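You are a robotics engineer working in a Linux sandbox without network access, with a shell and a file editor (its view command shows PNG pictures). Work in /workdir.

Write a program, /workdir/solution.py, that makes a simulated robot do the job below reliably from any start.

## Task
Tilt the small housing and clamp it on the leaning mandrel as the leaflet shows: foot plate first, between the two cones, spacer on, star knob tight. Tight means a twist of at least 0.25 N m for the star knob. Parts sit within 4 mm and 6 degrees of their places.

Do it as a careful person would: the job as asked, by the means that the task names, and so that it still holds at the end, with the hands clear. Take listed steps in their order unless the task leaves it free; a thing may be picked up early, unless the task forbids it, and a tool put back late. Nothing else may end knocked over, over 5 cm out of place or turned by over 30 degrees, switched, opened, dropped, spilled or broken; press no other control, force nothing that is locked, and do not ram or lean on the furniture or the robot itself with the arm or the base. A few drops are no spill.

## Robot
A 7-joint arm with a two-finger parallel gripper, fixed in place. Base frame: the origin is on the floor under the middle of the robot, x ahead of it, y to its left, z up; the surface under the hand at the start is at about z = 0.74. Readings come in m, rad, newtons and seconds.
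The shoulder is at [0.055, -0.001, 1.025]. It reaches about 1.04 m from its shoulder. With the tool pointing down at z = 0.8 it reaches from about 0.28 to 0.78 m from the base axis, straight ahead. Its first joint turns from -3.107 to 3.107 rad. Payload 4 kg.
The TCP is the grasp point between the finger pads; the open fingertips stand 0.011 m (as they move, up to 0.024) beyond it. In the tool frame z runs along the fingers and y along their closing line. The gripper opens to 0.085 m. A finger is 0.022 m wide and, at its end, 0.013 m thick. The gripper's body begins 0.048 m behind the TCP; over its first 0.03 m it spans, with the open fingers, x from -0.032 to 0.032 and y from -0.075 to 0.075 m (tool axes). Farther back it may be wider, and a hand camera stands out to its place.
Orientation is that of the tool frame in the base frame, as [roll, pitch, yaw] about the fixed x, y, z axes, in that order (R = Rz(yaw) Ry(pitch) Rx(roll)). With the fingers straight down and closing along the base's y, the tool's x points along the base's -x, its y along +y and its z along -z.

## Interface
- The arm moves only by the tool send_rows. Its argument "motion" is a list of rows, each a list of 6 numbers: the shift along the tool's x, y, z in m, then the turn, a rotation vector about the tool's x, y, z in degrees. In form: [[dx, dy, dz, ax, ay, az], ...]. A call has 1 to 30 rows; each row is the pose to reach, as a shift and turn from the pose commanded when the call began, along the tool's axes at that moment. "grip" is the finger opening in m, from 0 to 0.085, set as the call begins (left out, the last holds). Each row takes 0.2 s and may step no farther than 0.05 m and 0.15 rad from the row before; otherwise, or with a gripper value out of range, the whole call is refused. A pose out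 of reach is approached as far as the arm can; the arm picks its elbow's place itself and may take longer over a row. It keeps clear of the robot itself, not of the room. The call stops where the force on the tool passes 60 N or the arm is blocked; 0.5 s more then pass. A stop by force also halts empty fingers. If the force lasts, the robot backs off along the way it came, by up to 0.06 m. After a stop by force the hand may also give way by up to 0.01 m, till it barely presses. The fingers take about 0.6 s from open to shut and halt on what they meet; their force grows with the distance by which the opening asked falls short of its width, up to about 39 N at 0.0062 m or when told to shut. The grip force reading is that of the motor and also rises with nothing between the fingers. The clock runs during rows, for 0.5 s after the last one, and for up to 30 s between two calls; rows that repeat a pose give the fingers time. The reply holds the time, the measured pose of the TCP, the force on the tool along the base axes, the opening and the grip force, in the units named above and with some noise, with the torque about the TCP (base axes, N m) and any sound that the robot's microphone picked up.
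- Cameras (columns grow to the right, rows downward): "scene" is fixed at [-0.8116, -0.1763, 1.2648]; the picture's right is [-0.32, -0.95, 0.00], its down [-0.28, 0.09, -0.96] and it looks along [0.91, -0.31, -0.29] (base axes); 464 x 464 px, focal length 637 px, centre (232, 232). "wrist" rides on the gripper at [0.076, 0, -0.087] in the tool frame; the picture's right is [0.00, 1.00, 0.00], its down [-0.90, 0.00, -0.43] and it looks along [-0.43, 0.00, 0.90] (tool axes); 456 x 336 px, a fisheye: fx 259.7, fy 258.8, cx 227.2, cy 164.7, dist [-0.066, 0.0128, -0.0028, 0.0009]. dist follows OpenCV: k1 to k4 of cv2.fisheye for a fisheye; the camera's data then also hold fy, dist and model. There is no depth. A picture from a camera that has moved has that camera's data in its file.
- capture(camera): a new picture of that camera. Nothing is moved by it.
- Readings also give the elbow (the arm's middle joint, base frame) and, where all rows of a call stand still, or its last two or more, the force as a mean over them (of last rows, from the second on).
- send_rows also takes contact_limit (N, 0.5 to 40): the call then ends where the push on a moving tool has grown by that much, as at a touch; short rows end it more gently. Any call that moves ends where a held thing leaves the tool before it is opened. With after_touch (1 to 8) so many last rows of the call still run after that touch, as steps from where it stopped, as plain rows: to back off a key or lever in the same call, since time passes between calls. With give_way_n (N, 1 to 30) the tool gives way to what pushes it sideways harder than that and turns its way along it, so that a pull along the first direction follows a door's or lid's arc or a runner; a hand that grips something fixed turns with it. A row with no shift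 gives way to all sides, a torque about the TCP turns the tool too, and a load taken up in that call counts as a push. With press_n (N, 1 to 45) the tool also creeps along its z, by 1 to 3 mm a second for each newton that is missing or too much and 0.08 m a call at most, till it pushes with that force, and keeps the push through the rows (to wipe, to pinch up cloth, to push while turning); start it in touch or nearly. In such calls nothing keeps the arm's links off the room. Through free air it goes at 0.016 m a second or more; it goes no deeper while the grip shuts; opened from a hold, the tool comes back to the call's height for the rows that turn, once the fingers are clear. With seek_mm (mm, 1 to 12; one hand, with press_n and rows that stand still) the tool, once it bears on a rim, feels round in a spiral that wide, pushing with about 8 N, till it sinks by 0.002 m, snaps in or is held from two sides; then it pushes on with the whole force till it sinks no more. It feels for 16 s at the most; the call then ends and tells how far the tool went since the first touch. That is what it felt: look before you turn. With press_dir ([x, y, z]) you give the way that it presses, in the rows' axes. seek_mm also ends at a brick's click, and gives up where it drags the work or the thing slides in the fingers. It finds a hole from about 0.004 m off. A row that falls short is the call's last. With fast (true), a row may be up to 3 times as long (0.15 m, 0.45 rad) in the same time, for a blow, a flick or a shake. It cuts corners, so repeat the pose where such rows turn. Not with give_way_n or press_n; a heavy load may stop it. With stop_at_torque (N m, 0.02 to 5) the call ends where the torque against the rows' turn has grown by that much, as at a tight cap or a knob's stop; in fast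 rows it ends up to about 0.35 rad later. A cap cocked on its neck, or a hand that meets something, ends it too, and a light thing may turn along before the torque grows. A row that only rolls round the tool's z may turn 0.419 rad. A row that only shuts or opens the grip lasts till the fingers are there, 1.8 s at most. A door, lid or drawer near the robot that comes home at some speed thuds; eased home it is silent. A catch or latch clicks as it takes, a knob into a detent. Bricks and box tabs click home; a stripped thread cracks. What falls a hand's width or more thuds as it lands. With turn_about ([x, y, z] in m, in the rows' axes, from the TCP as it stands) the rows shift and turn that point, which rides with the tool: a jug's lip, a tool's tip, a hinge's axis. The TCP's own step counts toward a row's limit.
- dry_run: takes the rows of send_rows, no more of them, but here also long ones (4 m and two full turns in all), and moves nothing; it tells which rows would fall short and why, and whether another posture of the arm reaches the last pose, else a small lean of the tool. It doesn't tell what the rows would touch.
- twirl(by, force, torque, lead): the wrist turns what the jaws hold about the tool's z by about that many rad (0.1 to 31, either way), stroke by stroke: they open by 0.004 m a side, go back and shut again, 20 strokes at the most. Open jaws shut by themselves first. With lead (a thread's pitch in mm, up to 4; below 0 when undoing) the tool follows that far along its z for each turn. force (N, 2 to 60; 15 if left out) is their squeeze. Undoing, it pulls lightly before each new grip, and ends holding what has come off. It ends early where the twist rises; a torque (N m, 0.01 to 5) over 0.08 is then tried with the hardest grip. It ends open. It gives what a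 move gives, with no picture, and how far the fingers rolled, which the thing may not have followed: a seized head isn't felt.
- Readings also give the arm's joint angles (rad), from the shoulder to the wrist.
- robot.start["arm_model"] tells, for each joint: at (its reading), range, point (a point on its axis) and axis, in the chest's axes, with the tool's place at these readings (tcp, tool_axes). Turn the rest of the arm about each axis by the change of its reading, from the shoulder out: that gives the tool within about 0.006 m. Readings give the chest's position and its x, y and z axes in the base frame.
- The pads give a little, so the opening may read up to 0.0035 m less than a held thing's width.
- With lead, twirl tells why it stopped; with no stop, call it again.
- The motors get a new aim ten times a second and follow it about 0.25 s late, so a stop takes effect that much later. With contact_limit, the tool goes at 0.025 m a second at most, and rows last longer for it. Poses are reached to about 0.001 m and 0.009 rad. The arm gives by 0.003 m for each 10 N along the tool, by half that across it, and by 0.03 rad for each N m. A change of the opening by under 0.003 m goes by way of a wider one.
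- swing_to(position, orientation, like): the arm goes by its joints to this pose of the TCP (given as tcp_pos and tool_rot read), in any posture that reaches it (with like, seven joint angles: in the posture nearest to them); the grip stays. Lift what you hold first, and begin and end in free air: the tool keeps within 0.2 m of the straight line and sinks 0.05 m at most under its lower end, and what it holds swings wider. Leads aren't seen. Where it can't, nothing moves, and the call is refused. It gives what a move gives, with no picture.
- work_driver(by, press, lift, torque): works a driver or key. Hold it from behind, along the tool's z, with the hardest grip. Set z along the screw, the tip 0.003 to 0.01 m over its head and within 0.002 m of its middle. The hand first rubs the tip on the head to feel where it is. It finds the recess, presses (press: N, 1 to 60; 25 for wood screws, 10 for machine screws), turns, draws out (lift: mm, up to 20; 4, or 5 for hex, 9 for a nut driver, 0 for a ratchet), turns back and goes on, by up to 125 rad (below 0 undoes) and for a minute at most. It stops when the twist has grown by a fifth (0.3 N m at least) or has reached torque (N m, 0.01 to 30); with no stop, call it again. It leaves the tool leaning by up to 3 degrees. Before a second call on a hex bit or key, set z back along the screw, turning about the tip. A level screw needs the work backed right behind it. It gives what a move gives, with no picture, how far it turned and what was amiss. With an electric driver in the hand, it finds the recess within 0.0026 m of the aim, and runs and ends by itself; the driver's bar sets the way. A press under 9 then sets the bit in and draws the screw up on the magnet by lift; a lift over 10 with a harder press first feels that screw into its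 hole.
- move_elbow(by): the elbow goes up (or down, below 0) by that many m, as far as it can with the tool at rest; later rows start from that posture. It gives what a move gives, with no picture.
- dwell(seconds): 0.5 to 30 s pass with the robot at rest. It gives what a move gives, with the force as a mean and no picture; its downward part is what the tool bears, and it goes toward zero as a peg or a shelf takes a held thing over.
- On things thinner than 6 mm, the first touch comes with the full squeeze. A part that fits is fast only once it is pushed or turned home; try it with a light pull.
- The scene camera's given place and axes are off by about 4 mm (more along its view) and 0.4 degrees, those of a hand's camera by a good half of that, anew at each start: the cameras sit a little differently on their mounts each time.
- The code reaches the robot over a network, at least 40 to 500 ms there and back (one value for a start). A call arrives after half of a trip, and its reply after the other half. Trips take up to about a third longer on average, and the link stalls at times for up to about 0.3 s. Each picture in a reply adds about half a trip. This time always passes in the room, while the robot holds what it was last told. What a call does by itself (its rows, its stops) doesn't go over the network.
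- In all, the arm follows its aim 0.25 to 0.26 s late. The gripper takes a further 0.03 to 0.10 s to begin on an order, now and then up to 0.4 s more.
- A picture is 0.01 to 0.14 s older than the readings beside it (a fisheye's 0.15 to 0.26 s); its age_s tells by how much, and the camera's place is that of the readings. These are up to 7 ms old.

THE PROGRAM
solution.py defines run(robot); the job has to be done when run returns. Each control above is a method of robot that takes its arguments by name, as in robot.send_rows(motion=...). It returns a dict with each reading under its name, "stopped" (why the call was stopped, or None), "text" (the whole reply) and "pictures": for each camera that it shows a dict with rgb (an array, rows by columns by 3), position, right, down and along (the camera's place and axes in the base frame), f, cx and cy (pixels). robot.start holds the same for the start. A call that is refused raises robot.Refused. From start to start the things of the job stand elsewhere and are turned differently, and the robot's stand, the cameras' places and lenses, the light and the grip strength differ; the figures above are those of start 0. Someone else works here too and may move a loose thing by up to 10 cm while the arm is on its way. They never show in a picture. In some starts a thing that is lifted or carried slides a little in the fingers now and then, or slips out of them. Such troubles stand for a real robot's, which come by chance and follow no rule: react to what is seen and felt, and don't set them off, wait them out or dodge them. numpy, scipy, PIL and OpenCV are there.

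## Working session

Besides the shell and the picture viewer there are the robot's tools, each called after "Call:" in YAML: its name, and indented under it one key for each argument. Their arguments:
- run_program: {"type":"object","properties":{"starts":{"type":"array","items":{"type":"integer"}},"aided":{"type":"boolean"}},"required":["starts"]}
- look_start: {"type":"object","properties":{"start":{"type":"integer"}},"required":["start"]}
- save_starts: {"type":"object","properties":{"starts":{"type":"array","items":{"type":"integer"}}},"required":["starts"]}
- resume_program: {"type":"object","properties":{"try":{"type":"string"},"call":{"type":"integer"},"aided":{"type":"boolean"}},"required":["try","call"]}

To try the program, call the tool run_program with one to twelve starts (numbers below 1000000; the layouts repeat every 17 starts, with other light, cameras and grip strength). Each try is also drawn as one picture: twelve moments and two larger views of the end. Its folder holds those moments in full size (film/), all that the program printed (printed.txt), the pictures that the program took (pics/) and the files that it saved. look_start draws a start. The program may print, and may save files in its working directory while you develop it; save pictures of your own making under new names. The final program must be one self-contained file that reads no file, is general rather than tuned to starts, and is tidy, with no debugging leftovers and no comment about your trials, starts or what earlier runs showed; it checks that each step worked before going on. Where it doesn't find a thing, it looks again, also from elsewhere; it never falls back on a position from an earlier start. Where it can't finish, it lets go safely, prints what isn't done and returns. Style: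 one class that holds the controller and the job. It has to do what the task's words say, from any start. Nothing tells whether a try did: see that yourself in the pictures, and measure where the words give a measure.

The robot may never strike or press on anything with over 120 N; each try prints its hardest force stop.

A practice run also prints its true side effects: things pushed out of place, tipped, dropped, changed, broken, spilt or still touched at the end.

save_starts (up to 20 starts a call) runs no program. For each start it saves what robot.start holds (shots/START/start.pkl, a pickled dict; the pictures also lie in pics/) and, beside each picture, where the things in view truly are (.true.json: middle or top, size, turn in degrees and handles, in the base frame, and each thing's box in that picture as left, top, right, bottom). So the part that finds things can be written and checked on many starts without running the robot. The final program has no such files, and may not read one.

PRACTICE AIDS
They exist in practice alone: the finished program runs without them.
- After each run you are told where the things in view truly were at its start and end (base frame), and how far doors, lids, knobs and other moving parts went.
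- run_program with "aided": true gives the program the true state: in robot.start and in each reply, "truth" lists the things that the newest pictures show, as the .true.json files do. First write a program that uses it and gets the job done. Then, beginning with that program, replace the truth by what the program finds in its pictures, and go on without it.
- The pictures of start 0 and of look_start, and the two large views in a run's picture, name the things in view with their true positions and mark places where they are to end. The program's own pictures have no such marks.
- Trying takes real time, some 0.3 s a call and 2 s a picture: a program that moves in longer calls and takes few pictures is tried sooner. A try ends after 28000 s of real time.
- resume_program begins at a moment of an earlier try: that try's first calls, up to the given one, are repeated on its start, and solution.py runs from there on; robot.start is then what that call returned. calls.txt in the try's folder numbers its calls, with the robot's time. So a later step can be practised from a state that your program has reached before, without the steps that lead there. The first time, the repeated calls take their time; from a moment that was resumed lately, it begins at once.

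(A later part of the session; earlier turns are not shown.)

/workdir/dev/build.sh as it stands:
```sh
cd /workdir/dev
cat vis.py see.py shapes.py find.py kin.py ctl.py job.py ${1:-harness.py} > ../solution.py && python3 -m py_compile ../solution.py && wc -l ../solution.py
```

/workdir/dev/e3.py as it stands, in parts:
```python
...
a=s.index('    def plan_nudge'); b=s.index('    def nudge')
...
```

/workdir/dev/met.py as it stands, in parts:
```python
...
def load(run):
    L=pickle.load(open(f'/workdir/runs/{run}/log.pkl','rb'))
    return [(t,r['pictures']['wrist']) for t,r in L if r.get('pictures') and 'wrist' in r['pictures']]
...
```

```bash
cd /workdir/dev; cat job.py; cat final_tail.py
```

```text
    # ------------------------------------------------------------------ finding things

    def on_shaft(self, depth):
        """Pose of a part whose lower face is this far from the mandrel's disc."""
        return self.root + self.shaft[:, 2] * depth, self.shaft

    def facing(self, roll=0.0):
        """Tool axes that point down the mandrel; without roll the camera is on top."""
        return frame(-self.shaft[:, 2], UP) @ turn(UP * roll)

    def fixture(self):
        return mandrel_bodies(self.mandrel) + [(part.shape, *self.on_shaft(part.seat)) for part in self.mounted]

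    def bodies(self, but):
        """The mandrel and all parts whose place is known, but one."""
        return self.fixture() + [(part.shape, *self.loose[part.name]) for part in PARTS
                                 if part is not but and part.name in self.loose]

    def obstacles(self, but):
        pegs = [(PEG, self.board[0] + self.board[1][:, 0] * x, self.board[1]) for x in PEG_PLACES] if self.board else []
        return np.vstack([self.bumps, *(surface(*body) for body in self.bodies(but) + pegs)])

    def over_board(self, points):
        if self.board is None:
            return False
        return (np.abs((points - self.board[0]) @ self.board[1])[..., :2] < BOARD_HALF + 0.004).all(axis=-1).any()

    def accept_mandrel(self, result):
        self.mandrel, self.mount = result.x, result.x[8:]
        _, self.root, self.shaft = mandrel_bodies(result.x)[0]

    def find_mandrel(self):
        """Finds the mandrel from afar, then measures it and the wrist camera's mounting close up."""
        picture = self.robot.start["pictures"]["scene"]
        score, rough = spot_mandrel(make_view(picture, picture_pose(picture)))
        first = bearing(rough if score > 0.45 else self.position)
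        for offset in (0.0, -0.6, 0.6, -1.2, 1.2, -1.8, 1.8):
            wide = [self.look_around(np.clip(first + offset, -2.6, 2.6))]
            score, rough = spot_mandrel(wide[0])
            if score < 0.3:
                continue
            wide.append(self.look_around(bearing(rough[:3] + 0.3 * level(rough[3]))))
            result = place_mandrel(wide, rough)
            if result.support < 0.42:
                continue
            self.accept_mandrel(result)
            views = list(wide)
            for depth, roll in ((0.27, np.pi / 2), (0.21, np.pi / 2), (0.21, 0.0)):
                (self.travel if depth > 0.25 else self.move)(self.on_shaft(depth)[0], self.facing(roll))
                views.append(self.look())
                self.accept_mandrel(result := fit_mandrel(views, self.mandrel, (7, 5, 3, 2, 2, 1.5, 1.5)))
                if result.support < 0.42:
                    break
            else:
                for view in wide:
                    self.take_stock(view)
                return
        raise RuntimeError("the mandrel was not found")

    def note_bench(self, view):
        """Notes the peg board, the bare places and the leaflet, as a roof over the patch that it covers."""
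        self.board = spot_board(view, self.mount) or self.board
        bench = survey(view, self.bodies(None), self.mount)
        self.bare |= bench.bare
        inward = 0.01 * cv2.distanceTransform(bench.leaflet, cv2.DIST_L2, 3)
        roof = (bench.spots + UP * 1.8 * inward[..., None])[(inward > 0) & (inward < 0.1)]
        self.clutter = np.unique(np.vstack([self.clutter, roof]).round(2), axis=0)

    def sight(self, view, part, centre, half, least=0.55):
        """Looks for a part that stands on the level of `centre` and notes its pose; True if it was seen."""
        others = self.bodies(part)
        taken = [(origin, shape.radii.max()) for shape, origin, _ in others if origin[2] < BENCH + 0.03]
        for match in spot_standing(view, part, centre, half, self.mount, others):
            if match.merit > least and all(apart([origin], match.origin) > radius for origin, radius in taken):
                self.loose[part.name] = match.origin, match.axes
                return True
        return False

    def take_stock(self, view):
        """Notes what a wide view shows of the bench and of the parts that wait on it."""
        self.note_bench(view)
        for part in (ORANGE, WHITE, HOUSING, SPACER, KNOB):
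            if part not in self.mounted and part.name not in self.loose and part.name not in self.last_seen:
                self.sight(view, part, UP * part.floor, 0.95, 0.72)

    def confirm(self, view, part):
        """Finds a loose part again at or near its noted place; True if it was seen."""
        origin, axes = self.loose[part.name]
        if plumb(axes) and self.sight(view, part, origin, 0.15):
            return True
        match = self.refit(view, part, (5, 3, 2, 1.5, 1.5))
        seen = match.merit > 0.45 or match.support > 0.6
        if seen:
            self.loose[part.name] = match.origin, match.axes
        return seen

    def refit(self, view, part, reaches):
        """Fits a loose part anew, close to its noted pose."""
        origin, axes = self.loose[part.name]
        spread = [0.003, 0.003, 0.0005, 0, 0, 0.05] if plumb(axes) else [0.003, 0.003, 0.001, 0.02, 0.02, 0.02]
        return refine([view], part, origin, axes, self.mount, spread, others=self.bodies(part), reaches=reaches)

    def examine(self, part, place, half):
        """Looks closely, from several sides, for a part that lies in any way within `half` of a place;
        True if it was found."""
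        views, place = [], np.array([*place[:2], BENCH + 0.025])
        for count in range(3):
            views.append(self.look_at(place, [view.axes[:, 2] for view in views], 0.2 + max(part.height * 0.8, 0.04)))
            self.note_bench(views[-1])
            others = self.bodies(part)
            seeds = blobs(views[-1], part.colour, place, half, 2 * part.radius, self.mount, others)
            seeds = [(strength - np.linalg.norm(seed - place), seed) for strength, seed in seeds if strength > 0.1]
            for match in spot_standing(views[-1], part, place * [1, 1, 0] + UP * BENCH, half, self.mount, others):
                seeds += [(2 * match.merit, match.origin + UP * 0.025)] if match.merit > 0.55 else []
            if seeds and half > 0.04:
                place, half = max(seeds, key=lambda pair: pair[0])[1], 0.04
            if count == 0:
                continue
            match = find_pose(views, part, place, 0.01 + max(part.radius, part.height / 2), self.mount, others)
            if match.merit > (0.58 if count == 1 else 0.48):
                self.loose[part.name] = at_rest(part, match.origin, match.axes)
                return True
            if match.merit < 0.3:
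                break
        return False

    def locate(self, part):
        """Makes sure that a loose part's pose is known: looks where it was last, then from more and
        more places, and examines each patch that could be the part."""
        near = self.last_seen.get(part.name)
        if part.name in self.loose or near is not None and self.examine(part, near, 0.13):
            return
        near = self.on_shaft(TIP)[0] if near is None else near
        for radius, leeway in ((0.56, 0.03), (0.44, 0.01)):
            tried = []
            for offset in (0.0, -0.4, 0.4, -0.85, 0.85):
                view = self.look_around(bearing(near) + offset, radius)
                self.take_stock(view)
                if part.name in self.loose:
                    return
                others = self.bodies(part)
                seeds = blobs(view, part.colour, UP * (BENCH + 0.025), 0.95, 2 * part.radius, self.mount, others)
                seeds = [(strength - 0.6 * apart([near], seed), seed) for strength, seed in seeds
                         if strength > 0.12 and apart(tried, seed) > 0.04 and apart(self.clutter, seed) > leeway]
                for _, seed in sorted(seeds, key=lambda pair: -pair[0])[:2]:
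                    if self.examine(part, seed, 0.04):
                        return
                    tried.append(seed)
        raise RuntimeError(f"the {part.name} was not found")

    def lose(self, part):
        self.last_seen[part.name] = self.loose.pop(part.name)[0]

    # ------------------------------------------------------------------ picking up and setting down

    def fit_grasp(self, part, grasp, points):
        """Works out where the hand goes for a grasp; what its nearness to things costs, or None."""
        (origin, axes), band, tool = self.loose[part.name], grasp.band, grasp.axes
        grasp.opening = min(OPEN, band.width + SPREAD)
        shut, wide = hand_boxes(band.width), hand_boxes(grasp.opening)
        position = grasp.spot - tool[:, 2] * (fingertip(band.width) - band.bite)
        tips = np.array(list(product((-0.011, 0.011), (-1, 1), [0.02]))) * [1, band.width / 2 + 0.008, 1]
        floor = BOARD if self.over_board(position + tips @ tool.T) else BENCH
        lift = max(0.0, floor + 0.003 - position[2] - lowest(shut[PADS], tool))
        grasp.position = position + UP * lift
        if lift * -tool[2, 2] > band.bite + 0.002 or lift * abs(tool[2, 0]) > 0.0085 \
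                or grasp.position[2] + lowest(np.delete(wide, PADS, 0), tool) < floor + 0.006:
            return None
        own, here = surface(part.shape, origin, axes), [(grasp.position, tool)]
        if clearance(own, np.delete(shut, PADS, 0), here) < 0.003 \
                or clearance(own, hand_boxes(band.width + 0.005)[PADS], here) == 0:
            return None
        grasp.hover = grasp.position - tool[:, 2] * np.clip((HOVER - grasp.position[2]) / -tool[2, 2], 0.07, 0.13)
        path = steps([*here, (grasp.hover, tool), (self.gate(grasp.hover, tool), tool)], 0.02)
        room = clearance(points, wide, path[:1])
        if room > 0.003:
            overhead = points[points[:, 2] > max(own[:, 2].max() + 0.01, BOARD + 0.03)]
            hold = (origin - grasp.position) @ tool, tool.T @ axes
            room = min(clearance(points, wide, path), load_clearance(overhead, part, hold, path[1:6]) + 0.002)
        if room <= 0.003:
            return None
        crowding = np.sum(ramp(gaps(self.clutter, wide, path), 0.03, 0.0))
        return 1.5 * ramp(room, 0.02, 0.003) ** 2 + min(0.03 * crowding, 6) + 40 * lift

    def plan_grasp(self, part):
        """The grasp of a loose part that best keeps hand and load clear of everything, or None."""
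        points, best = self.obstacles(part), Record(cost=np.inf)
        options = grasps(part, *self.loose[part.name])
        for grasp in options:
            grasp.cost -= 0.15 * (np.linalg.norm(rotvec(grasp.axes @ self.axes.T)) < 0.14)
        for grasp in sorted(options, key=lambda option: option.cost):
            if grasp.cost >= best.cost:
                break
            extra = self.fit_grasp(part, grasp, points)
            if extra is not None and grasp.cost + extra < best.cost \
                    and self.reachable([grasp.position, grasp.hover], grasp.axes):
                grasp.cost += extra
                best = grasp
        return best if best.cost < np.inf else None

    def free_places(self, near, points):
        """Bare places on the bench that are clear of the points and easy to reach, the best first."""
        places = grid(UP * BENCH, 1.0, 0.01).reshape(201, 201, 3)[::3, ::3].reshape(-1, 3)
        room = 0.01 * cv2.distanceTransform(self.bare.astype(np.uint8), cv2.DIST_L2, 3)[::3, ::3].ravel()
        places, room = places[room > 0.04], room[room > 0.04]
        room = np.minimum(room, [apart(points, place) for place in places])
        cost = np.linalg.norm((places - near)[:, :2], axis=1) + 6 * np.maximum(0.1 - room, 0) \
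            + 3 * np.maximum(np.abs(np.hypot(places[:, 0], places[:, 1]) - 0.56) - 0.06, 0)
        return places[np.argsort(cost)[:20]]

    def plan_nudge(self, part):
        """The tool's start, end and axes for pushing a part towards the open with shut fingers, or None."""
        (origin, axes), points, hand = self.loose[part.name], self.obstacles(part), hand_boxes(0.0)
        own, middle = surface(part.shape, origin, axes), origin + axes[:, 2] * part.height / 2
        everything = np.vstack([points, self.clutter])
        goal = bearing(np.sum(self.free_places(middle, everything)[:3] - middle, axis=0))
        for way in map(level, goal + np.array(sorted(range(-6, 7), key=abs)) * np.pi / 10):
            slide = [(way * distance, np.eye(3)) for distance in (0.02, 0.035, NUDGE)]
            if load_clearance(points, part, (origin, axes), slide) == 0 \
                    or own[:, 2].min() < BOARD - 0.004 and self.over_board(own + way * NUDGE):
                continue
            behind = middle - way * (np.max((middle - own) @ way) + 0.02)
            floor = BOARD if self.over_board(grid(behind + way * NUDGE / 2, 0.05, 0.01)) else BENCH
            for lean, roll in product((0.0, 0.4, -0.4, 0.8, 1.1), np.array([0, 1, -1, 2, -2, 3, -3]) * np.pi / 4):
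                tool = pointing_down(bearing(middle) + roll, lean)
                start = behind - tool[:, 2] * fingertip(0.0)
                start[2] = floor + 0.004 - lowest(hand, tool)
                end, back = start + way * (NUDGE + 0.008), -0.07 * tool[:, 2]
                if clearance(everything, hand, [(start, tool), (end, tool)]) <= 0.003:
                    continue
                down = steps([(p, tool) for p in (self.gate(start + back, tool), start + back, start)], 0.015)
                away = steps([(p, tool) for p in (start, end, end + back, self.gate(end + back, tool))], 0.015)
                if min(clearance(own, hand, down), clearance(everything, hand, down + away)) > 0.003 \
                        and self.reachable([start, end, start + back], tool):
                    return start, end, tool
        return None

    def nudge(self, part):
        """Pushes a part that there is no room to take a little way towards the open."""
        plan = self.plan_nudge(part)
        self.lose(part)
        if plan is None:
            raise InterruptedError(f"there is no room to take the {part.name}")
        start, end, axes = plan
        self.travel(start - 0.07 * axes[:, 2], axes)
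        self.grip(0)
        if self.move(start, axes, step=0.005, contact_limit=4):
            self.move(end, axes, step=0.003, contact_limit=8)
            self.move(self.position - 0.006 * unit(end - start), axes)
        self.back_off()
        self.grip(OPEN)
        self.bumps = self.bumps[:0]

    def fetch(self, part):
        """Finds a loose part, checks on it from close by and picks it up so that it can be mounted."""
        for _ in range(12):
            stale = part.name in self.loose
            self.locate(part)
            grasp = self.plan_grasp(part)
            if grasp is None:
                if stale:
                    self.lose(part)
                else:
                    self.nudge(part)
                continue
            self.travel(grasp.hover, grasp.axes)
            self.grip(grasp.opening)
< truncated lines 269-317 >
...d; the jaws have drawn it to their middle at this height over its lower face."""
        offset, attitude = (origin - self.position) @ self.axes, self.axes.T @ axes
        offset[1] = -attitude[1, 2] * height
        self.held, self.hold = part, (offset, attitude)

    def measure_hold(self):
        """Sees how the part now sits in the fingers."""
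        view, part = self.look(), self.held
        origin, axes = self.held_pose()
        pivot = self.position + self.axes[:, 2] * (fingertip(self.state["opening"]) - part.band.bite)
        starts = []
        for tilt in np.arange(-0.7, 0.71, 0.1):
            turned = turn(self.axes[:, 1] * tilt)
            pose = pivot + turned @ (origin - pivot), turned @ axes
            score, shift = best_shift(view, [(part.shape, *pose)], self.mount, 0.012, self.axes.T[::2])
            starts.append((score, pose[0] + shift, pose[1]))
        starts = [(0.0, origin, axes), *sorted(starts, key=lambda start: -start[0])[:3]]
        matches = [refine([view], part, o, a, self.mount, [0.003, 0.001, 0.003, 0.01, 0.05, 0.1], self.axes,
                          reaches=(5, 3, 2, 1.5, 1.5)) for _, o, a in starts]
        best = max(matches, key=lambda match: match.support - min(20 * np.linalg.norm(match.origin - origin), 0.1))
        if best.support > 0.4:
            self.hold = (best.origin - self.position) @ self.axes, self.axes.T @ best.axes

    def slant(self):
        """The hand's lean at which the held part is upright."""
        return np.arctan2(self.hold[1][0, 2], -self.hold[1][2, 2])

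    def mountable(self):
        band = self.held.band
        return abs(self.slant()) < self.held.slant + 0.12 and abs(self.state["opening"] - band.width) < 0.005 \
            and (self.hold[0] + self.hold[1][:, 2] * band.height)[2] > -0.01

    def plan_set_down(self):
        """The tool's pose that has the held part on a free place nearby, as upright as the hand can lean."""
        (offset, attitude), points = self.hold, np.vstack([self.obstacles(self.held), self.clutter])
        hand, places = hand_boxes(self.state["opening"] + SPREAD), self.free_places(self.position, points)
        for lean in np.linspace(np.clip(self.slant(), -1.2, 1.2), 0, 13):
            leaning = pointing_down(0, lean)
            rest = underside(self.held, leaning @ attitude) - (leaning @ offset)[2]
            height = max(rest, 0.003 - lowest(hand, leaning))
            if lean and height > rest + 0.01:
                continue
            rolls = [1.1, -1.1, 1.4, -1.4, 1.7, -1.7, 2.0, -2.0] + ([0.0, 0.6, -0.6] if abs(lean) < 0.4 else [])
            rolls.sort(key=lambda roll: roll * self.joints[6] < 0)
            for place, roll in product(places, rolls):
                axes = pointing_down(bearing(place) + roll, lean)
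                position = place + UP * height - axes @ offset * [1, 1, 0]
                back = position - 0.07 * axes[:, 2]
                path = steps([(p, axes) for p in (position + 0.05 * UP, position, back, self.gate(back, axes))], 0.025)
                if clearance(points, hand, path) > 0.02 and self.reachable([position, back], axes):
                    return position, axes
        raise InterruptedError(f"there is no free place for the {self.held.name}")

    def set_down(self):
        """Sets the held part down on the bench, to take it anew."""
        position, axes = self.plan_set_down()
        self.carry(position + 0.035 * UP, axes)
        self.measure_hold()
        self.move(position - 0.012 * UP, axes, step=0.004, contact_limit=3)
        self.let_go()
        self.back_off()

    # ------------------------------------------------------------------ at the mandrel

    def depth(self):
        """How far the held part's lower face is from the mandrel's disc."""
        return (self.held_pose()[0] - self.root) @ self.shaft[:, 2]

    def carrying(self, depth, axes=None):
        """The tool's pose that has the held part on the mandrel's axis. The housing would droop
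        between level jaws, so for it they stand one over the other."""
        if axes is None:
            axes = self.facing(np.pi / 2 if self.held is HOUSING else 0.0) @ turn(swivel(self.hold[1][:, 2], -UP))
        return self.on_shaft(depth)[0] - axes @ self.hold[0], axes

    def push(self, depth, axes=None, limit=10, step=0.005):
        """Slides the held part along the mandrel, easing side loads where it binds; True once it is there."""
        aside = np.zeros(3)
        for _ in range(3):
            position, axes = self.carrying(depth, axes)
            self.move(position + aside, axes, step=step, contact_limit=limit)
            if self.depth() < depth + 0.004:
                return True
            if self.depth() > TIP - 0.004:
                break
            position = self.carrying(self.depth() + 0.004, axes)[0]
            aside = self.position - position + 0.15 * MM * self.force
            aside -= self.shaft[:, 2] * (aside @ self.shaft[:, 2])
            self.move(position + aside, axes, step=step)
        return False

    def line_up(self):
        """Brings the held part to just before the mandrel's tip."""
        self.measure_hold()
        if not self.mountable():
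            raise InterruptedError(f"the {self.held.name} has shifted in the fingers")
        self.move(*self.carrying(TIP + 0.006), step=0.008)
        self.settle(*self.carrying(TIP + 0.006), within=0.5 * MM)

    def seek(self):
        self.send([[0] * 6] * 3, press_n=8, seek_mm=4, press_dir=(-self.hold[1][:, 2]).tolist())

    def slide_on(self, part):
        """Puts the held part over the tip and takes it down to its seat."""
        for attempt in range(4):
            self.line_up()
            entered = self.push(TIP - 0.025 if part is not SPACER else TIP - 0.02, limit=6, step=0.003)
            if not entered and attempt and self.depth() > TIP - 0.004:
                self.seek()
                self.hold = (self.on_shaft(self.depth())[0] - self.position) @ self.axes, self.hold[1]
                entered = self.depth() < TIP - 0.002
            if entered or self.depth() < TIP - 0.008:
                break
            self.move(*self.carrying(TIP + 0.02), step=0.008)
        else:
            raise InterruptedError(f"the {part.name} does not go over the mandrel's tip")
        if part is ORANGE:
            self.push(0.092)
            self.swivel_up()
        self.seat()

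    def swivel_up(self):
        """Lets the part on the shaft turn between the pads until the hand is upright, so that the
        palm passes over the shaft's tip."""
        origin, axes = self.held_pose()
        self.orbit(origin + axes[:, 2] * (self.held.band.height - 0.001), swivel(self.axes[:, 2], -UP))
        self.hold = (origin - self.position) @ self.axes, self.axes.T @ axes

    def skew(self, axes):
        """How far the housing's foot plate is turned from square with the mandrel."""
        return wrap(bearing(self.shaft.T @ axes[:, 0]), np.pi / 2)

    def seat(self):
        """Pushes the held part home along the mandrel and leaves it there."""
        self.push(self.held.seat - 0.001, self.axes)
        if self.held is HOUSING:
            self.orbit(self.root, -self.skew(self.held_pose()[1]) * self.shaft[:, 2])
        self.let_go()
        self.back_off()

    def inspect(self, part):
        """Sees from the side how a part sits on the mandrel; None if it isn't on it."""
        axis, avoid = self.shaft[:, 2], [self.shaft[:, 2], -self.shaft[:, 2]]
        target = self.on_shaft(part.seat + 0.7 * part.height)[0]
        spread = [0.005, 0.002, 0.005, 0.02, 0.06, 0.1] if part is HOUSING else [0.001, 0.001, 0.005, 0.003, 0.003, 0.1]
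        rolls = np.arange(3) * 2 * np.pi / 3 / part.sides if part.sides else [0.0]
        for _ in range(3):
            view, matches = self.look_at(target, avoid), []
            for depth, roll in product(np.arange(part.seat, TIP, 0.007), rolls):
                origin, axes = self.on_shaft(depth)
                matches.append(refine([view], part, origin, axes @ turn(UP * roll), self.mount,
                                      spread, self.shaft, self.fixture(), (5, 4, 3, 2, 1.5, 1.5)))
                matches[-1].merit = matches[-1].support * ramp(matches[-1].share, 0, 0.6 * part.share)
            best = max(matches, key=lambda match: match.merit)
            if best.merit > 0.43:
                best.depth = (best.origin - self.root) @ axis
                return best
            if best.merit < 0.1:
                break
            avoid.append(view.axes[:, 2])
        return None

    def reach_on_shaft(self, part, depth):
        """Brings the open fingers round a part that sits on the mandrel."""
        axes = frame(-UP, -self.shaft[:, 2]) if part is ORANGE else self.facing(np.pi / 2 if part is HOUSING else 0.0)
        band = part.band
        position = self.on_shaft(depth + band.height)[0] - axes[:, 2] * (fingertip(band.width) - band.bite)
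        self.travel(position - 0.07 * axes[:, 2], axes)
        self.grip(OPEN if part is HOUSING else band.width + SPREAD)
        self.move(position, axes, step=0.005, contact_limit=6)
        self.settle(position, axes)

    def push_home(self, part, seen):
        """Takes a part that has stuck on the mandrel once more and seats it."""
        self.reach_on_shaft(part, seen.depth)
        self.grip(0)
        axes = turn(swivel(seen.axes[:, 2], self.shaft[:, 2])) @ seen.axes
        self.held, self.hold = part, ((self.on_shaft(seen.depth)[0] - self.position) @ self.axes, self.axes.T @ axes)
        self.seat()

    def start_thread(self):
        """Sets the held knob on the thread and turns it on until a light pull shows that it holds."""
        axis = self.shaft[:, 2]
        for attempt in range(4):
            self.line_up()
            self.move(*self.carrying(TIP - 0.008), step=0.002, contact_limit=3)
            if attempt or self.depth() > TIP - 0.0015:
                self.seek()
            angle = min(4.0, self.state["joints allow a turn about the tool's z of"][0] - 0.5)
            rows = [[0, 0, 0, *np.degrees(-self.hold[1][:, 2] * a)] for a in np.linspace(0, angle, 31)[1:]]
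            self.send(rows, turn_about=self.hold[0].tolist(), press_n=5, press_dir=(-self.hold[1][:, 2]).tolist(),
                      stop_at_torque=0.3)
            if self.depth() > TIP - 0.01 and self.resists_pull():
                self.let_go()
                self.back_off(0.05)
                return
            self.move(self.position + (TIP + 0.03 - self.depth()) * axis, self.axes, step=0.008)
            self.orbit(self.root, angle * axis)
        raise InterruptedError("the star knob does not take the thread")

    def resists_pull(self):
        """Draws the held part up the mandrel by small steps; True if it is held back."""
        for _ in range(8):
            self.send([[*(MM * self.shaft[:, 2]) @ self.axes, 0, 0, 0]] * 3)
            if self.force @ self.shaft[:, 2] < -2.5:
                return True
        return False

    def tighten(self, depth):
        """Runs the knob down the thread until the twist has risen to TWIST."""
        self.reach_on_shaft(KNOB, depth)
        axis, reach = self.shaft[:, 2], KNOB.band.height + fingertip(KNOB.band.width) - KNOB.band.bite
        for _ in range(6):
            self.read(self.robot.twirl(by=15, force=20, torque=TWIST, lead=1.75))
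            tight = "torque asked" in (self.state["stopped"] or "")
            if tight:
                break
            depth = max(KNOB.seat, depth - self.state["fingers rolled"] * 1.75 * MM / (2 * np.pi))
            pose = self.on_shaft(depth + reach)[0], turn(swivel(self.axes[:, 2], -axis)) @ self.axes
            self.move(*pose, step=0.004)
            self.settle(*pose)
        self.grip(KNOB.band.width + SPREAD)
        self.back_off(0.05)
        if not tight:
            raise InterruptedError("the star knob does not get tight")

    # ------------------------------------------------------------------ the job

    def free_hand(self):
        """After trouble: leaves any held part on the mandrel or on the bench, and draws the open hand back."""
        try:
            if self.held is not None and self.on_mandrel(self.held_pose()[0], TIP - 0.008):
                self.let_go()
            elif self.held is not None:
                self.back_off(0.04)
                self.set_down()
                return
        except InterruptedError as trouble:
            print(f"Trouble: {trouble}.")
        if self.held is not None:
            with suppress(InterruptedError):
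                self.move(self.position * [1, 1, 0] + UP * BENCH, self.axes, step=0.005, contact_limit=3)
                self.let_go()
        self.back_off(0.04 if self.position[2] < CLEAR else 0.0)
        self.grip(OPEN)

    def on_mandrel(self, point, depth):
        x, y, z = (point - self.root) @ self.shaft
        return np.hypot(x, y) < 0.03 and z < depth

    def seated(self, part, seen):
        return seen.depth < part.seat + 0.006 and (part is not HOUSING or abs(self.skew(seen.axes)) < 0.075)

    def put_on(self, part):
        """Fetches a part and mounts it, until it is seen to sit in its place."""
        tight = part is not KNOB
        for _ in range(16):
            try:
                last = self.last_seen.get(part.name)
                threaded = last is not None and self.on_mandrel(last, TIP + part.height / 2 + 0.01)
                seen = self.inspect(part) if threaded else None
                if seen is None:
                    self.fetch(part)
                    self.carry(*self.carrying(TIP + 0.035))
                    if part is KNOB:
                        self.start_thread()
                    else:
                        self.slide_on(part)
                elif tight and self.seated(part, seen):
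                    self.mounted.append(part)
                    return
                elif part is KNOB:
                    self.tighten(seen.depth)
                    tight = True
                else:
                    self.push_home(part, seen)
            except InterruptedError as trouble:
                print(f"Trouble: {trouble}.")
                self.free_hand()
        raise RuntimeError(f"the {part.name} does not get into its place")

    def run(self):
        try:
            self.find_mandrel()
            for part in PARTS:
                self.locate(part)
            for part in PARTS:
                self.put_on(part)
            print("Done: the housing is clamped on the mandrel and the star knob is tight.")
        except (RuntimeError, InterruptedError, self.robot.Refused) as trouble:
            missing = ", ".join(part.name for part in PARTS if part not in self.mounted)
            print(f"Stopped: {trouble}. Not fixed in place: {missing}.")
            self.free_hand()
        self.move(self.gate(self.position, self.axes, CLEAR + 0.03), self.axes)


def run(robot):
    MandrelJob(robot).run()
```

```bash
cd /workdir/dev; sed -n 266,320p job.py; cat harness.py; cat harness.py x5_tail.py > t_tail.py; sh build.sh t_tail.py
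```

```text
                continue
            self.travel(grasp.hover, grasp.axes)
            self.grip(grasp.opening)
            view = self.look()
            self.board = spot_board(view, self.mount) or self.board
            if not self.confirm(view, part):
                self.lose(part)
                continue
            for other in PARTS:
                if other is not part and other.name in self.loose:
                    self.confirm(view, other)
            grasp = self.plan_grasp(part)
            if grasp is None or not self.poised(grasp) or not self.take(part, grasp):
                continue
            if self.mountable():
                return
            self.set_down()
        raise InterruptedError(f"the {part.name} could not be picked up")

    def poised(self, grasp):
        """Whether the hand already hovers as the grasp needs it."""
        return np.linalg.norm(grasp.hover - self.position) <= 0.015 \
            and np.linalg.norm(rotvec(grasp.axes @ self.axes.T)) <= 0.15 \
            and abs(grasp.opening - self.state["opening"]) <= 0.004

    def take(self, part, grasp):
        """Goes down over the part, centres the fingers on it, shuts them and lifts; False if that fails."""
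        origin, axes = self.loose[part.name]
        self.follow([(grasp.hover, grasp.axes), (grasp.position - 0.045 * grasp.axes[:, 2], grasp.axes)], step=0.02)
        if self.move(grasp.position, grasp.axes, step=0.005, contact_limit=5):
            seen = self.refit(self.look(), part, (8, 5, 3, 2, 1.5))
            shift = (seen.origin + seen.axes[:, 2] * grasp.band.height - grasp.spot) * [1, 1, 0]
            if seen.support > 0.3 and np.linalg.norm(shift) < 0.006:
                self.settle(grasp.position + shift, grasp.axes)
                self.grip(0)
                if abs(self.state["opening"] - grasp.band.width) < 0.005:
                    self.note_hold(part, seen.origin, seen.axes, grasp.band.height)
                    self.bumps = self.bumps[:0]
                    del self.loose[part.name]
                    rise = UP * (0.03 if origin[2] > BENCH + 0.004 and axes[2, 2] > 0.9 else 0.012)
                    self.move(self.position + rise, self.axes, step=0.008)
                    return True
                self.grip(grasp.opening)
            self.lose(part)
        else:
            tips = [(0, side * (grasp.opening / 2 + 0.006), fingertip(grasp.opening)) for side in (-1, 1)]
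            self.bumps = np.vstack([self.bumps, self.position + tips @ self.axes.T])
        self.move(grasp.hover, grasp.axes, step=0.02)
        return False

    def note_hold(self, part, origin, axes, height):
        """Notes a part as held; the jaws have drawn it to their middle at this height over its lower face."""
        offset, attitude = (origin - self.position) @ self.axes, self.axes.T @ axes
        offset[1] = -attitude[1, 2] * height
        self.held, self.hold = part, (offset, attitude)


import pickle as _pickle, time as _time, inspect as _inspect, traceback as _tb
_NAMES={'orange cone':'orange cone','housing':'small housing','white cone':'white cone','spacer':'brass spacer','star knob':'star knob'}
class Logger:
    """Development only: records pictures, truth and replies."""
    def __init__(s, robot):
        s._r=robot; s.start=robot.start; s.Refused=robot.Refused; s.last=robot.start; s.log=[('start',robot.start)]; s.n=0; s.truth={}; s.calls=[]; s.job=None
    def __getattr__(s,name):
        f=getattr(s._r,name)
        def call(**kw):
            r=f(**kw); s.n+=1
            who='/'.join(x.function for x in _inspect.stack(0)[1:7] if x.function not in ('call','wrapped','send','follow','move','look','run','<module>'))[:50]
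            if name=='capture':
                q=dict(r); q.update({k:v for k,v in s.last.items() if k not in r and k!='pictures'})
                j=s.job; q['job']=dict(mandrel=j.mandrel,hold=j.hold,held=j.held and j.held.name,loose=dict(j.loose),mounted=[p.name for p in j.mounted],n=s.n,board=j.board) if j else None
                s.log.append((who,q)); s.truth={t['name']:t for t in r.get('truth',[])}
            elif name!='dry_run':
                s.last=r; s.calls.append((s.n,who,name,{k:v for k,v in kw.items() if k!='motion'},{k:v for k,v in r.items() if k not in('pictures','text','truth')}))
                extra=[k for k in r if k not in ('stopped','text','time','tcp_pos','tool_rot','contact_force','mean force','torque','opening','grip_force','joint angles','elbow','chest position','chest axes','truth','pictures',"joints allow a turn about the tool's z of",'strokes')]
                if r['stopped'] or extra: print('    #',s.n,r['time'],who[:24],str(r['stopped'])[11:50],'F%.0f'%np.linalg.norm(r['contact_force']),{k[:20]:r[k] for k in extra if not k.startswith('stopped in')})
            return r
        return call
    def save(s): _pickle.dump(s.log,open('log.pkl','wb')); _pickle.dump(s.calls,open('calls.pkl','wb'))

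def _watch(j,log):
    def hook(name,after):
        f=getattr(j,name)
        def wrapped(*a,**k):
            before=dict(hold=j.hold); r=f(*a,**k); after(r,before,*a); return r
        setattr(j,name,wrapped)
    mm=lambda v:(np.asarray(v)*1e3).round(1)
    def true_err(part,origin,axes,F):
        t=log.truth.get(_NAMES[part.name])
        return '' if t is None else 'err %s'%mm((origin+axes[:,2]*part.height/2-t['centre'])@F)
    tag=lambda:'%d t%.0f'%(log.n,log.last['time'])
    hook('find_mandrel',lambda r,b:print(tag(),'mandrel',mm(j.root),np.degrees(j.mandrel[3:5]).round(2),'mount',mm(j.mount),list(j.loose)))
    hook('plan_nudge',lambda r,b,p:print(tag(),' NUDGE',p.name,r and (mm(r[0]),mm(r[1]),r[2][:,2].round(2))))
    def pl(r,b,p):
        if r is None: return print(tag(),' plan',p.name,'NO ROOM')
        a=r.axes.T@j.loose[p.name][1][:,2]
        print(tag(),' plan',p.name,mm(r.spot),'tilt %.0f band %.0f slant %.0f lean %.0f cost %.2f'%(np.degrees(np.arccos(min(1,j.loose[p.name][1][2,2]))),r.band.height*1e3,np.degrees(np.arctan2(a[0],-a[2])),np.degrees(np.arcsin(r.axes[2,0])),r.cost))
    hook('plan_grasp',pl)
    def ex(r,b,p,*a):
        t=log.truth.get(_NAMES[p.name]); o=j.loose.get(p.name)
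        print(tag(),' examine',p.name,r,r and 'tilt %.0f %s'%(np.degrees(np.arccos(min(1,o[1][2,2]))),true_err(p,*o,np.eye(3))),t and (t['centre'],t['tilt']))
    hook('examine',ex)
    hook('plan_set_down',lambda r,b:print(tag(),' setdown',mm(r[0]),'slant %.0f lean %.0f'%(np.degrees(j.slant()),np.degrees(np.arcsin(r[1][2,0])))))
    hook('set_down',lambda r,b:print(tag(),' set',j.joints.round(1)))
    hook('take',lambda r,b,p,g:print(tag(),' take',r,log.last['opening'],log.last['grip_force'],mm(j.hold[0]) if r else ''))
    hook('measure_hold',lambda r,b:print(tag(),' hold',mm(j.hold[0]),'moved',mm(j.hold[0]+j.hold[1][:,2]*j.held.band.height-b['hold'][0]-b['hold'][1][:,2]*j.held.band.height),np.degrees(rotvec(j.hold[1]@b['hold'][1].T)).round(1),true_err(j.held,*j.held_pose(),j.axes)))
    hook('push',lambda r,b,d,*a:print(tag(),' push',mm(d),r,mm(j.depth()),'F',(j.force@j.shaft).round(1),'q',j.joints.round(1)[[2,4,6]]))
    hook('seek',lambda r,b:print(tag(),' seek',mm(j.depth())))
    def insp(r,b,p):
        t=log.truth.get(_NAMES[p.name]); print(tag(),'SEAT',p.name,None if r is None else '%s merit %.2f skew %.0f'%(mm(r.depth),r.merit,np.degrees(j.skew(r.axes))),t and 'true %s tilt %s'%(mm((t['centre']-j.root)@j.shaft-UP*p.height/2),t['tilt']))
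    hook('inspect',insp)

class _Tee:
    def __init__(s): s.f=open('full.txt','w')
    def __call__(s,*a):
        t=' '.join(map(str,a)); s.f.write(t+'\n'); s.f.flush()
        if any(w in t for w in ('Done','Stopped','Trouble','left the hand','cpu','NUDGE')): _print(t[:200])
_print=print
def run(robot):
    global print
    print=_Tee()
    np.set_printoptions(suppress=True,linewidth=200,precision=3)
    log=Logger(robot); j=MandrelJob(log); log.job=j; _watch(j,log); t0=_time.process_time()
    try: j.run()
    finally: log.save(); print('cpu %.0f'%(_time.process_time()-t0))
1666 ../solution.py
```

Call:
resume_program:
  try: "026_start500007"
  call: 132

```text
start 500007: the program ran to its end; ended at 433 s after 72 calls; force stops 0; side effects: none; picture: runs/028_start500007/film.png
truly, at the start (base frame, m): orange cone middle [0.551, 0.233, 0.776], turned -60.0 degrees; small housing middle [0.371, 0.354, 0.795], turned -41.0 degrees; white cone middle [0.592, 0.162, 0.766], turned -60.0 degrees; brass spacer middle [0.637, 0.086, 0.757], turned -60.0 degrees; star knob middle [0.751, 0.23, 0.754], turned 107.0 degrees; peg board middle [0.594, 0.16, 0.757], turned -60.0 degrees
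truly, at the end (base frame, m): orange cone middle [0.444, 0.418, 0.862], turned 49.0 degrees; small housing middle [0.451, 0.39, 0.886], turned -75.0 degrees; white cone middle [0.502, 0.188, 0.762], turned 154.0 degrees; brass spacer middle [0.637, 0.086, 0.757], turned -60.0 degrees; star knob middle [0.751, 0.23, 0.754], turned 107.0 degrees; peg board middle [0.594, 0.16, 0.757], turned -60.0 degrees
0 t271  plan white cone [332. 252. 746.] tilt 180 band 28 slant 138 lean -42 cost 6.33
18 t306  examine white cone True tilt 179  None
18 t306  plan white cone [408.2 282.  749.4] tilt 179 band 28 slant -120 lean 60 cost 6.28
35 t345  examine white cone True tilt 179  None
35 t345  plan white cone [407.9 282.2 749.2] tilt 179 band 28 slant -120 lean 59 cost 6.30
53 t388  examine white cone True tilt 179  None
53 t388  plan white cone [408.2 282.1 749.4] tilt 179 band 28 slant 138 lean -42 cost 6.28
60 t408  plan white cone [408.8 283.  748.6] tilt 180 band 28 slant 138 lean -42 cost 6.15
70 t422  take True 0.0546 35.8 [-11.5   0.1  -3.7]
70 t422  setdown [386.8 256.4 773.8] slant 138 lean 69
    # 72 432.6 carry/set_down/fetch row 14: the held thing left the tool; t F3 {'heard': 'thud, thud'}
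Trouble the white cone slipped out of the fingers [0.351 0.275 0.859] [ 1.538  0.937  0.086  1.953  1.047  1.265 -2.869]
time: 432.6
tcp_pos: [0.3517, 0.2761, 0.86]
tool_rot: [3.141, -1.21, -0.508]
contact_force: [2.2, -1.7, -0.7]
torque: [0.03, 0.04, 0.02]
opening: 0.0002
grip_force: 28.5
joint angles: [1.538, 0.937, 0.086, 1.953, 1.047, 1.265, -2.869]
elbow: [0.0791, 0.3391, 1.2766]
joints allow a turn about the tool's z of: [2.269, -6.109]
chest position: [-0.0003, 0.0008, 1.0256]
chest axes: [[1.0, -0.0002, -0.0002], [0.0002, 1.0, 0.0], [0.0002, 0.0, 1.0]]
heard: thud, thud
stopped in row 14: the held thing left the tool; the commanded pose is now the measured one
```

View /workdir/runs/028_start500007/film.png

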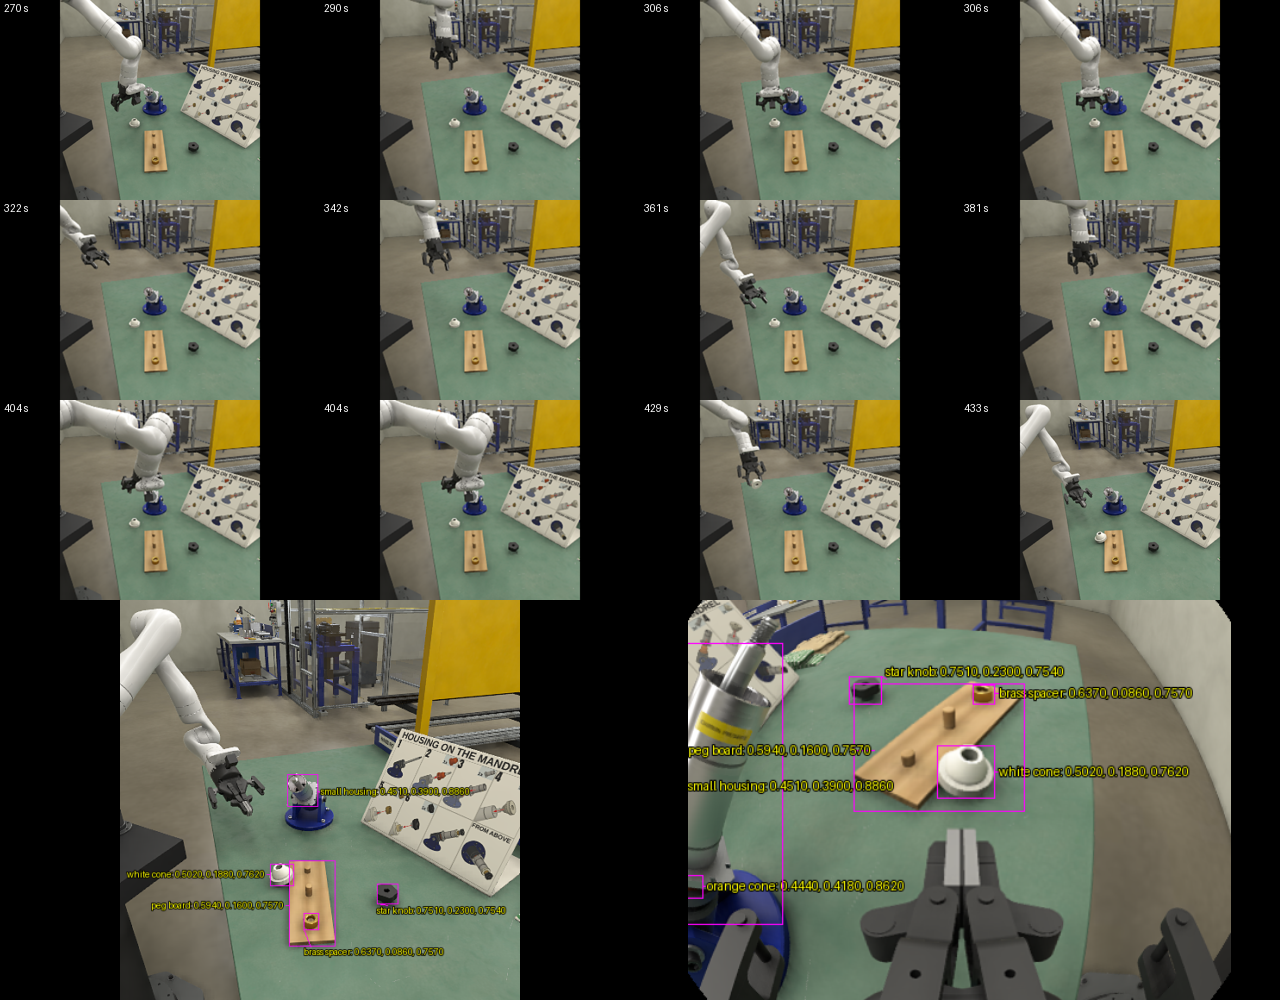

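```bash
cd /workdir/runs/028_start500007; ls . pics; cat full.txt | tail -20; tail -45 calls.txt | cut -c1-200; cat /workdir/dev/shapes.py
```

```text
.:
calls.pkl
calls.txt
film
film.png
log.pkl
pics
printed.txt
solution.py

pics:
170_wrist.json
170_wrist.png
177_wrist.json
177_wrist.png
184_wrist.json
184_wrist.png
190_wrist.json
190_wrist.png
196_wrist.json
196_wrist.png
203_wrist.json
203_wrist.png
211_wrist.json
211_wrist.png
216_wrist.json
216_wrist.png
223_wrist.json
223_wrist.png
231_wrist.json
231_wrist.png
235_wrist.json
235_wrist.png
160 330.2 s send_rows
161 330.4 s capture
162 332.2 s send_rows
163 338.9 s send_rows
164 342.0 s send_rows
165 343.6 s send_rows
166 344.9 s send_rows
167 345.0 s capture
168 349.0 s send_rows
169 355.7 s send_rows
170 358.0 s send_rows
171 360.0 s send_rows
172 360.9 s send_rows
173 362.1 s send_rows
174 362.3 s capture
175 364.5 s send_rows
176 369.6 s send_rows
177 371.1 s send_rows
178 372.3 s send_rows
179 372.5 s capture
180 374.3 s send_rows
181 381.0 s send_rows
182 384.0 s send_rows
183 386.3 s send_rows
184 388.3 s send_rows
185 388.5 s capture
186 393.3 s send_rows
187 400.0 s send_rows
188 403.6 s send_rows
189 406.0 s send_rows
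190 406.9 s send_rows
191 408.2 s send_rows
192 408.4 s capture
193 410.9 s send_rows
194 413.4 s send_rows
195 414.7 s send_rows
196 414.9 s capture
197 416.2 s send_rows
198 417.2 s send_rows
199 418.3 s send_rows
200 419.4 s send_rows
201 421.0 s send_rows
202 422.1 s send_rows
203 429.2 s send_rows
204 432.6 s send_rows


# ---------------------------------------------------------------------- shapes of the hand, the mandrel and the parts

BENCH = 0.74
BOARD = BENCH + 0.009
NO_ERROR = np.zeros(6)

SHAFT = solid([(33, -85), (33, 0), (8, 0), (8, 145), (6, 148), (6, 162)], -1,
              [circle(32.7, 0, 60), circle(5.0, 162, 24), circle(7.9, 144.3, 24)],
              [((8, 5), (8, 144)), ((5.9, 149), (5.9, 160))])
FOOT = solid([(71, 0), (71, 12), (50, 12), (50, 80)], -1, [circle(71, 2, 70), circle(71, 12, 70)], [])
PEG = solid([(8, 0), (8, 26)], -1, [circle(7, 26, 24)], [])
PEG_PLACES = (-0.085, 0.0, 0.085)
BOARD_HALF = np.array([0.13, 0.045])
TIP = 0.162
LEAN = np.radians(40)
ROOT_HEIGHT = 0.1035


def mandrel_bodies(x):
    """x: the middle of the disc's face, heading, lean, and the foot's offset from its usual place."""
    axes = frame(level(x[3]) * np.cos(x[4]) + UP * np.sin(x[4]), UP)
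    foot = np.array([x[0], x[1], BENCH]) + turn(UP * x[3]) @ (x[5:8] + [-0.0345, 0, 0])
    return [(SHAFT, x[:3], axes), (FOOT, foot, np.eye(3))]


PADS = [1, 4]
WRIST_BOXES = np.array([((0, 0, -0.066), (0.032, 0.075, 0.018)),
                        ((0, 0, -0.11), (0.04, 0.045, 0.035)),
                        ((0, 0, -0.23), (0.047, 0.047, 0.09)),
                        ((0.07, 0, -0.098), (0.032, 0.02, 0.027)),
                        ((-0.05, 0, -0.115), (0.018, 0.025, 0.025)),
                        ((0.06, 0, -0.158), (0.028, 0.048, 0.018))])


def finger_boxes(opening):
    """Boxes (centre, half size) in the tool frame that hold the palm and the fingers, with their PADS."""
    reach = fingertip(opening)
    boxes = [((0, 0, -0.065), (0.019, 0.04, 0.017))]
    for side in (-1, 1):
        boxes.append(((0, side * (opening / 2 + 0.0065), reach - 0.019), (0.011, 0.0065, 0.019)))
        boxes.append(((0, side * (opening / 2 + 0.016), reach - 0.055), (0.0175, 0.018, 0.014)))
        boxes.append(((0, side * (opening / 4 + 0.034), -0.058), (0.0175, 0.022, 0.01)))
    return np.array(boxes)


def fingertip(opening):
    """How far the fingertips stand beyond the TCP at this opening."""
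    return np.sqrt(0.0572 ** 2 - (opening / 2 - 0.005) ** 2) - 0.0322


def star(height):
    a = np.linspace(0, 2 * np.pi, 60, endpoint=False)
    return loop((22.3 + 1.65 * np.cos(5 * a))[:, None] * np.column_stack([np.cos(a), np.sin(a)]), height)


def foot_plate(height):
    along = np.array([-24, -22, -12, -8, -4, 0, 4, 8, 12, 22, 24])
    side = np.column_stack([np.full(len(along), 33.8), along, np.full(len(along), height)]) * MM
    quarters = [turn(UP * k * np.pi / 2) for k in range(4)]
    return np.vstack([side @ q.T for q in quarters]), np.repeat([q[:, 1] for q in quarters], len(along), axis=0)


def describe(name, colour, shape, share, floor, seat, bands, slant, sides=0):
    """A loose part. At least `share` of its outline has its colour; it usually stands on `floor`.
    Mounted, its lower face is `seat` from the mandrel's disc. The pads can take it by its bands:
    (height over that face, width, how far the fingertips reach past it), all in mm. For mounting
    they take the first, with the hand within `slant` degrees of its axis. `sides`: 0 if it is round."""
    bands = [Record(height=h * MM, width=w * MM, bite=b * MM) for h, w, b in bands]
    return Record(name=name, colour=colour, shape=shape, share=share, floor=floor, seat=seat * MM, bands=bands,
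                  band=bands[0], slant=np.radians(slant), sides=sides, height=shape.heights[-1],
                  radius=shape.radii.max())


ORANGE = describe("orange cone", "orange", solid(
    [(28, 0), (28, 9.6), (21.5, 9.6), (21.5, 34), (12.6, 54)], 8.3,
    [circle(28, 0), circle(28, 9.6), circle(21.5, 9.6), circle(12.6, 54), circle(8.4, 53, 30), circle(8.4, 0, 30)],
    [((21.5, 12), (21.5, 33)), ((20.6, 36), (13.5, 52))]),
    share=0.6, floor=BOARD, seat=0, bands=[(25, 43, 8), (5, 56, 11)], slant=25)
HOUSING = describe("housing", "steel", solid(
    [(34, 0), (34, 6), (25, 6), (25, 110)], 22.3,
    [foot_plate(6), foot_plate(0), circle(25, 110, 50), circle(22.3, 110, 50), circle(22.3, 0)],
    [((25, 12), (25, 108))]),
    share=0.15, floor=BENCH, seat=10, bands=[(99, 50, 11), (52, 50, 11), (3, 68, 11)], slant=25, sides=4)
WHITE = describe("white cone", "white", solid(
    [(13, 0), (21.5, 18), (21.5, 22), (28, 22), (28, 34)], 8.3,
    [circle(13, 0, 30), circle(28, 22.4), circle(28, 34, 60), circle(8.2, 33.6, 30), circle(8.2, 0, 24)],
    [((13, 0), (21.5, 18)), ((28, 23), (28, 33))]),
    share=0.7, floor=BOARD, seat=98, bands=[(28, 56, 11)], slant=13)
SPACER = describe("spacer", "brass", solid(
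    [(15, 0), (15, 16)], 8.3,
    [circle(14.9, 0.3), circle(14.9, 16), circle(8.3, 16, 30), circle(8.3, 0, 24)],
    [((15, 1), (15, 15))]),
    share=0.3, floor=BOARD, seat=132, bands=[(9.5, 30, 6.5)], slant=13)
KNOB = describe("star knob", "black", solid(
    [(12, 0), (12, 12), (21, 12), (21, 28)], 6,
    [star(28), star(12), circle(6.3, 28, 20), circle(12, 0, 36), circle(6.3, 0, 20)],
    [((12, 1), (12, 11))]),
    share=0.65, floor=BENCH, seat=148, bands=[(21, 48, 12)], slant=20, sides=5)
PARTS = [ORANGE, HOUSING, WHITE, SPACER, KNOB]


def underside(part, axes):
    """How far the part's lowest point lies under the middle of its lower face."""
    return np.max(part.shape.radii * np.hypot(axes[2, 0], axes[2, 1]) - part.shape.heights * axes[2, 2])cat: full.txt: No such file or directory
```

```bash
cd /workdir/runs/028_start500007; python3 -c "
import cv2,glob,numpy as np
fs=sorted(glob.glob('pics/*.png'))
ims=[cv2.imread(f) for f in fs]
for f,i in zip(fs,ims): cv2.putText(i,f[5:8],(5,25),0,0.8,(0,0,255),2)
ims.append(np.zeros_like(ims[0]))
m=np.vstack([np.hstack(ims[k:k+4]) for k in (0,4,8)])
cv2.imwrite('/workdir/dev/a.png',cv2.resize(m,None,fx=0.8,fy=0.8))
"; cat printed.txt | head -30; python3 -c "
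import pickle
c=pickle.load(open('calls.pkl','rb'))
for n,who,name,kw,r in c[-12:]: print(n,who,kw,r['time'],r['tcp_pos'],r['tool_rot'],r['opening'],r['grip_force'],r['contact_force'],r['stopped'])
"
```

```text
0 t271  plan white cone [332. 252. 746.] tilt 180 band 28 slant 138 lean -42 cost 6.33
18 t306  examine white cone True tilt 179  None
18 t306  plan white cone [408.2 282.  749.4] tilt 179 band 28 slant -120 lean 60 cost 6.28
35 t345  examine white cone True tilt 179  None
35 t345  plan white cone [407.9 282.2 749.2] tilt 179 band 28 slant -120 lean 59 cost 6.30
53 t388  examine white cone True tilt 179  None
53 t388  plan white cone [408.2 282.1 749.4] tilt 179 band 28 slant 138 lean -42 cost 6.28
60 t408  plan white cone [408.8 283.  748.6] tilt 180 band 28 slant 138 lean -42 cost 6.15
70 t422  take True 0.0546 35.8 [-11.5   0.1  -3.7]
70 t422  setdown [386.8 256.4 773.8] slant 138 lean 69
    # 72 432.6 carry/set_down/fetch row 14: the held thing left the tool; t F3 {'heard': 'thud, thud'}
Trouble the white cone slipped out of the fingers [0.351 0.275 0.859] [ 1.538  0.937  0.086  1.953  1.047  1.265 -2.869]
time: 432.6
tcp_pos: [0.3517, 0.2761, 0.86]
tool_rot: [3.141, -1.21, -0.508]
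contact_force: [2.2, -1.7, -0.7]
torque: [0.03, 0.04, 0.02]
opening: 0.0002
grip_force: 28.5
joint angles: [1.538, 0.937, 0.086, 1.953, 1.047, 1.265, -2.869]
elbow: [0.0791, 0.3391, 1.2766]
joints allow a turn about the tool's z of: [2.269, -6.109]
chest position: [-0.0003, 0.0008, 1.0256]
chest axes: [[1.0, -0.0002, -0.0002], [0.0002, 1.0, 0.0], [0.0002, 0.0, 1.0]]
heard: thud, thud
stopped in row 14: the held thing left the tool; the commanded pose is now the measured one
59 pause/fetch/_run_code {} 408.2 [0.4764, 0.2166, 0.8638] [3.123, 0.731, -0.794] 0.0725 0.1 [0.0, -0.3, -0.1] None
61 take/fetch {} 410.9 [0.4335, 0.2571, 0.799] [3.137, 0.737, -0.793] 0.0725 0.0 [-0.8, 0.4, -0.8] None
62 take/fetch {'contact_limit': 5} 413.4 [0.4123, 0.2778, 0.768] [3.135, 0.736, -0.784] 0.0725 0.0 [0.2, 0.1, 0.1] None
63 pause/take/fetch {} 414.7 [0.4126, 0.2775, 0.7683] [3.139, 0.735, -0.784] 0.0725 0.1 [-0.1, -0.2, -0.8] None
65 settle/take/fetch {} 416.2 [0.412, 0.2768, 0.768] [3.132, 0.728, -0.787] 0.0725 0.0 [0.7, -0.1, 0.6] None
66 settle/take/fetch {} 417.2 [0.4117, 0.2778, 0.7664] [3.137, 0.735, -0.784] 0.0725 0.0 [-0.6, 0.1, -0.2] None
67 settle/take/fetch {} 418.3 [0.4117, 0.2779, 0.7666] [3.138, 0.735, -0.782] 0.0725 0.0 [0.4, 0.3, 0.5] None
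68 settle/take/fetch {} 419.4 [0.4116, 0.2781, 0.7676] [3.138, 0.736, -0.793] 0.0725 0.0 [0.5, 0.2, 0.0] None
69 grip/take/fetch {'grip': 0.0} 421.0 [0.4116, 0.2781, 0.768] [3.136, 0.732, -0.792] 0.0546 35.5 [0.5, 0.0, -0.1] None
70 take/fetch {} 422.1 [0.412, 0.2779, 0.7781] [3.136, 0.732, -0.792] 0.0546 35.8 [0.3, -0.4, -0.9] None
71 carry/set_down/fetch {} 429.2 [0.2803, 0.3151, 0.9615] [-3.139, -0.43, -0.499] 0.0546 35.5 [-0.3, 0.2, -0.1] None
72 carry/set_down/fetch {} 432.6 [0.3517, 0.2761, 0.86] [3.141, -1.21, -0.508] 0.0002 28.5 [2.2, -1.7, -0.7] stopped in row 14: the held thing left the tool; the commanded pose is now the measured one
```

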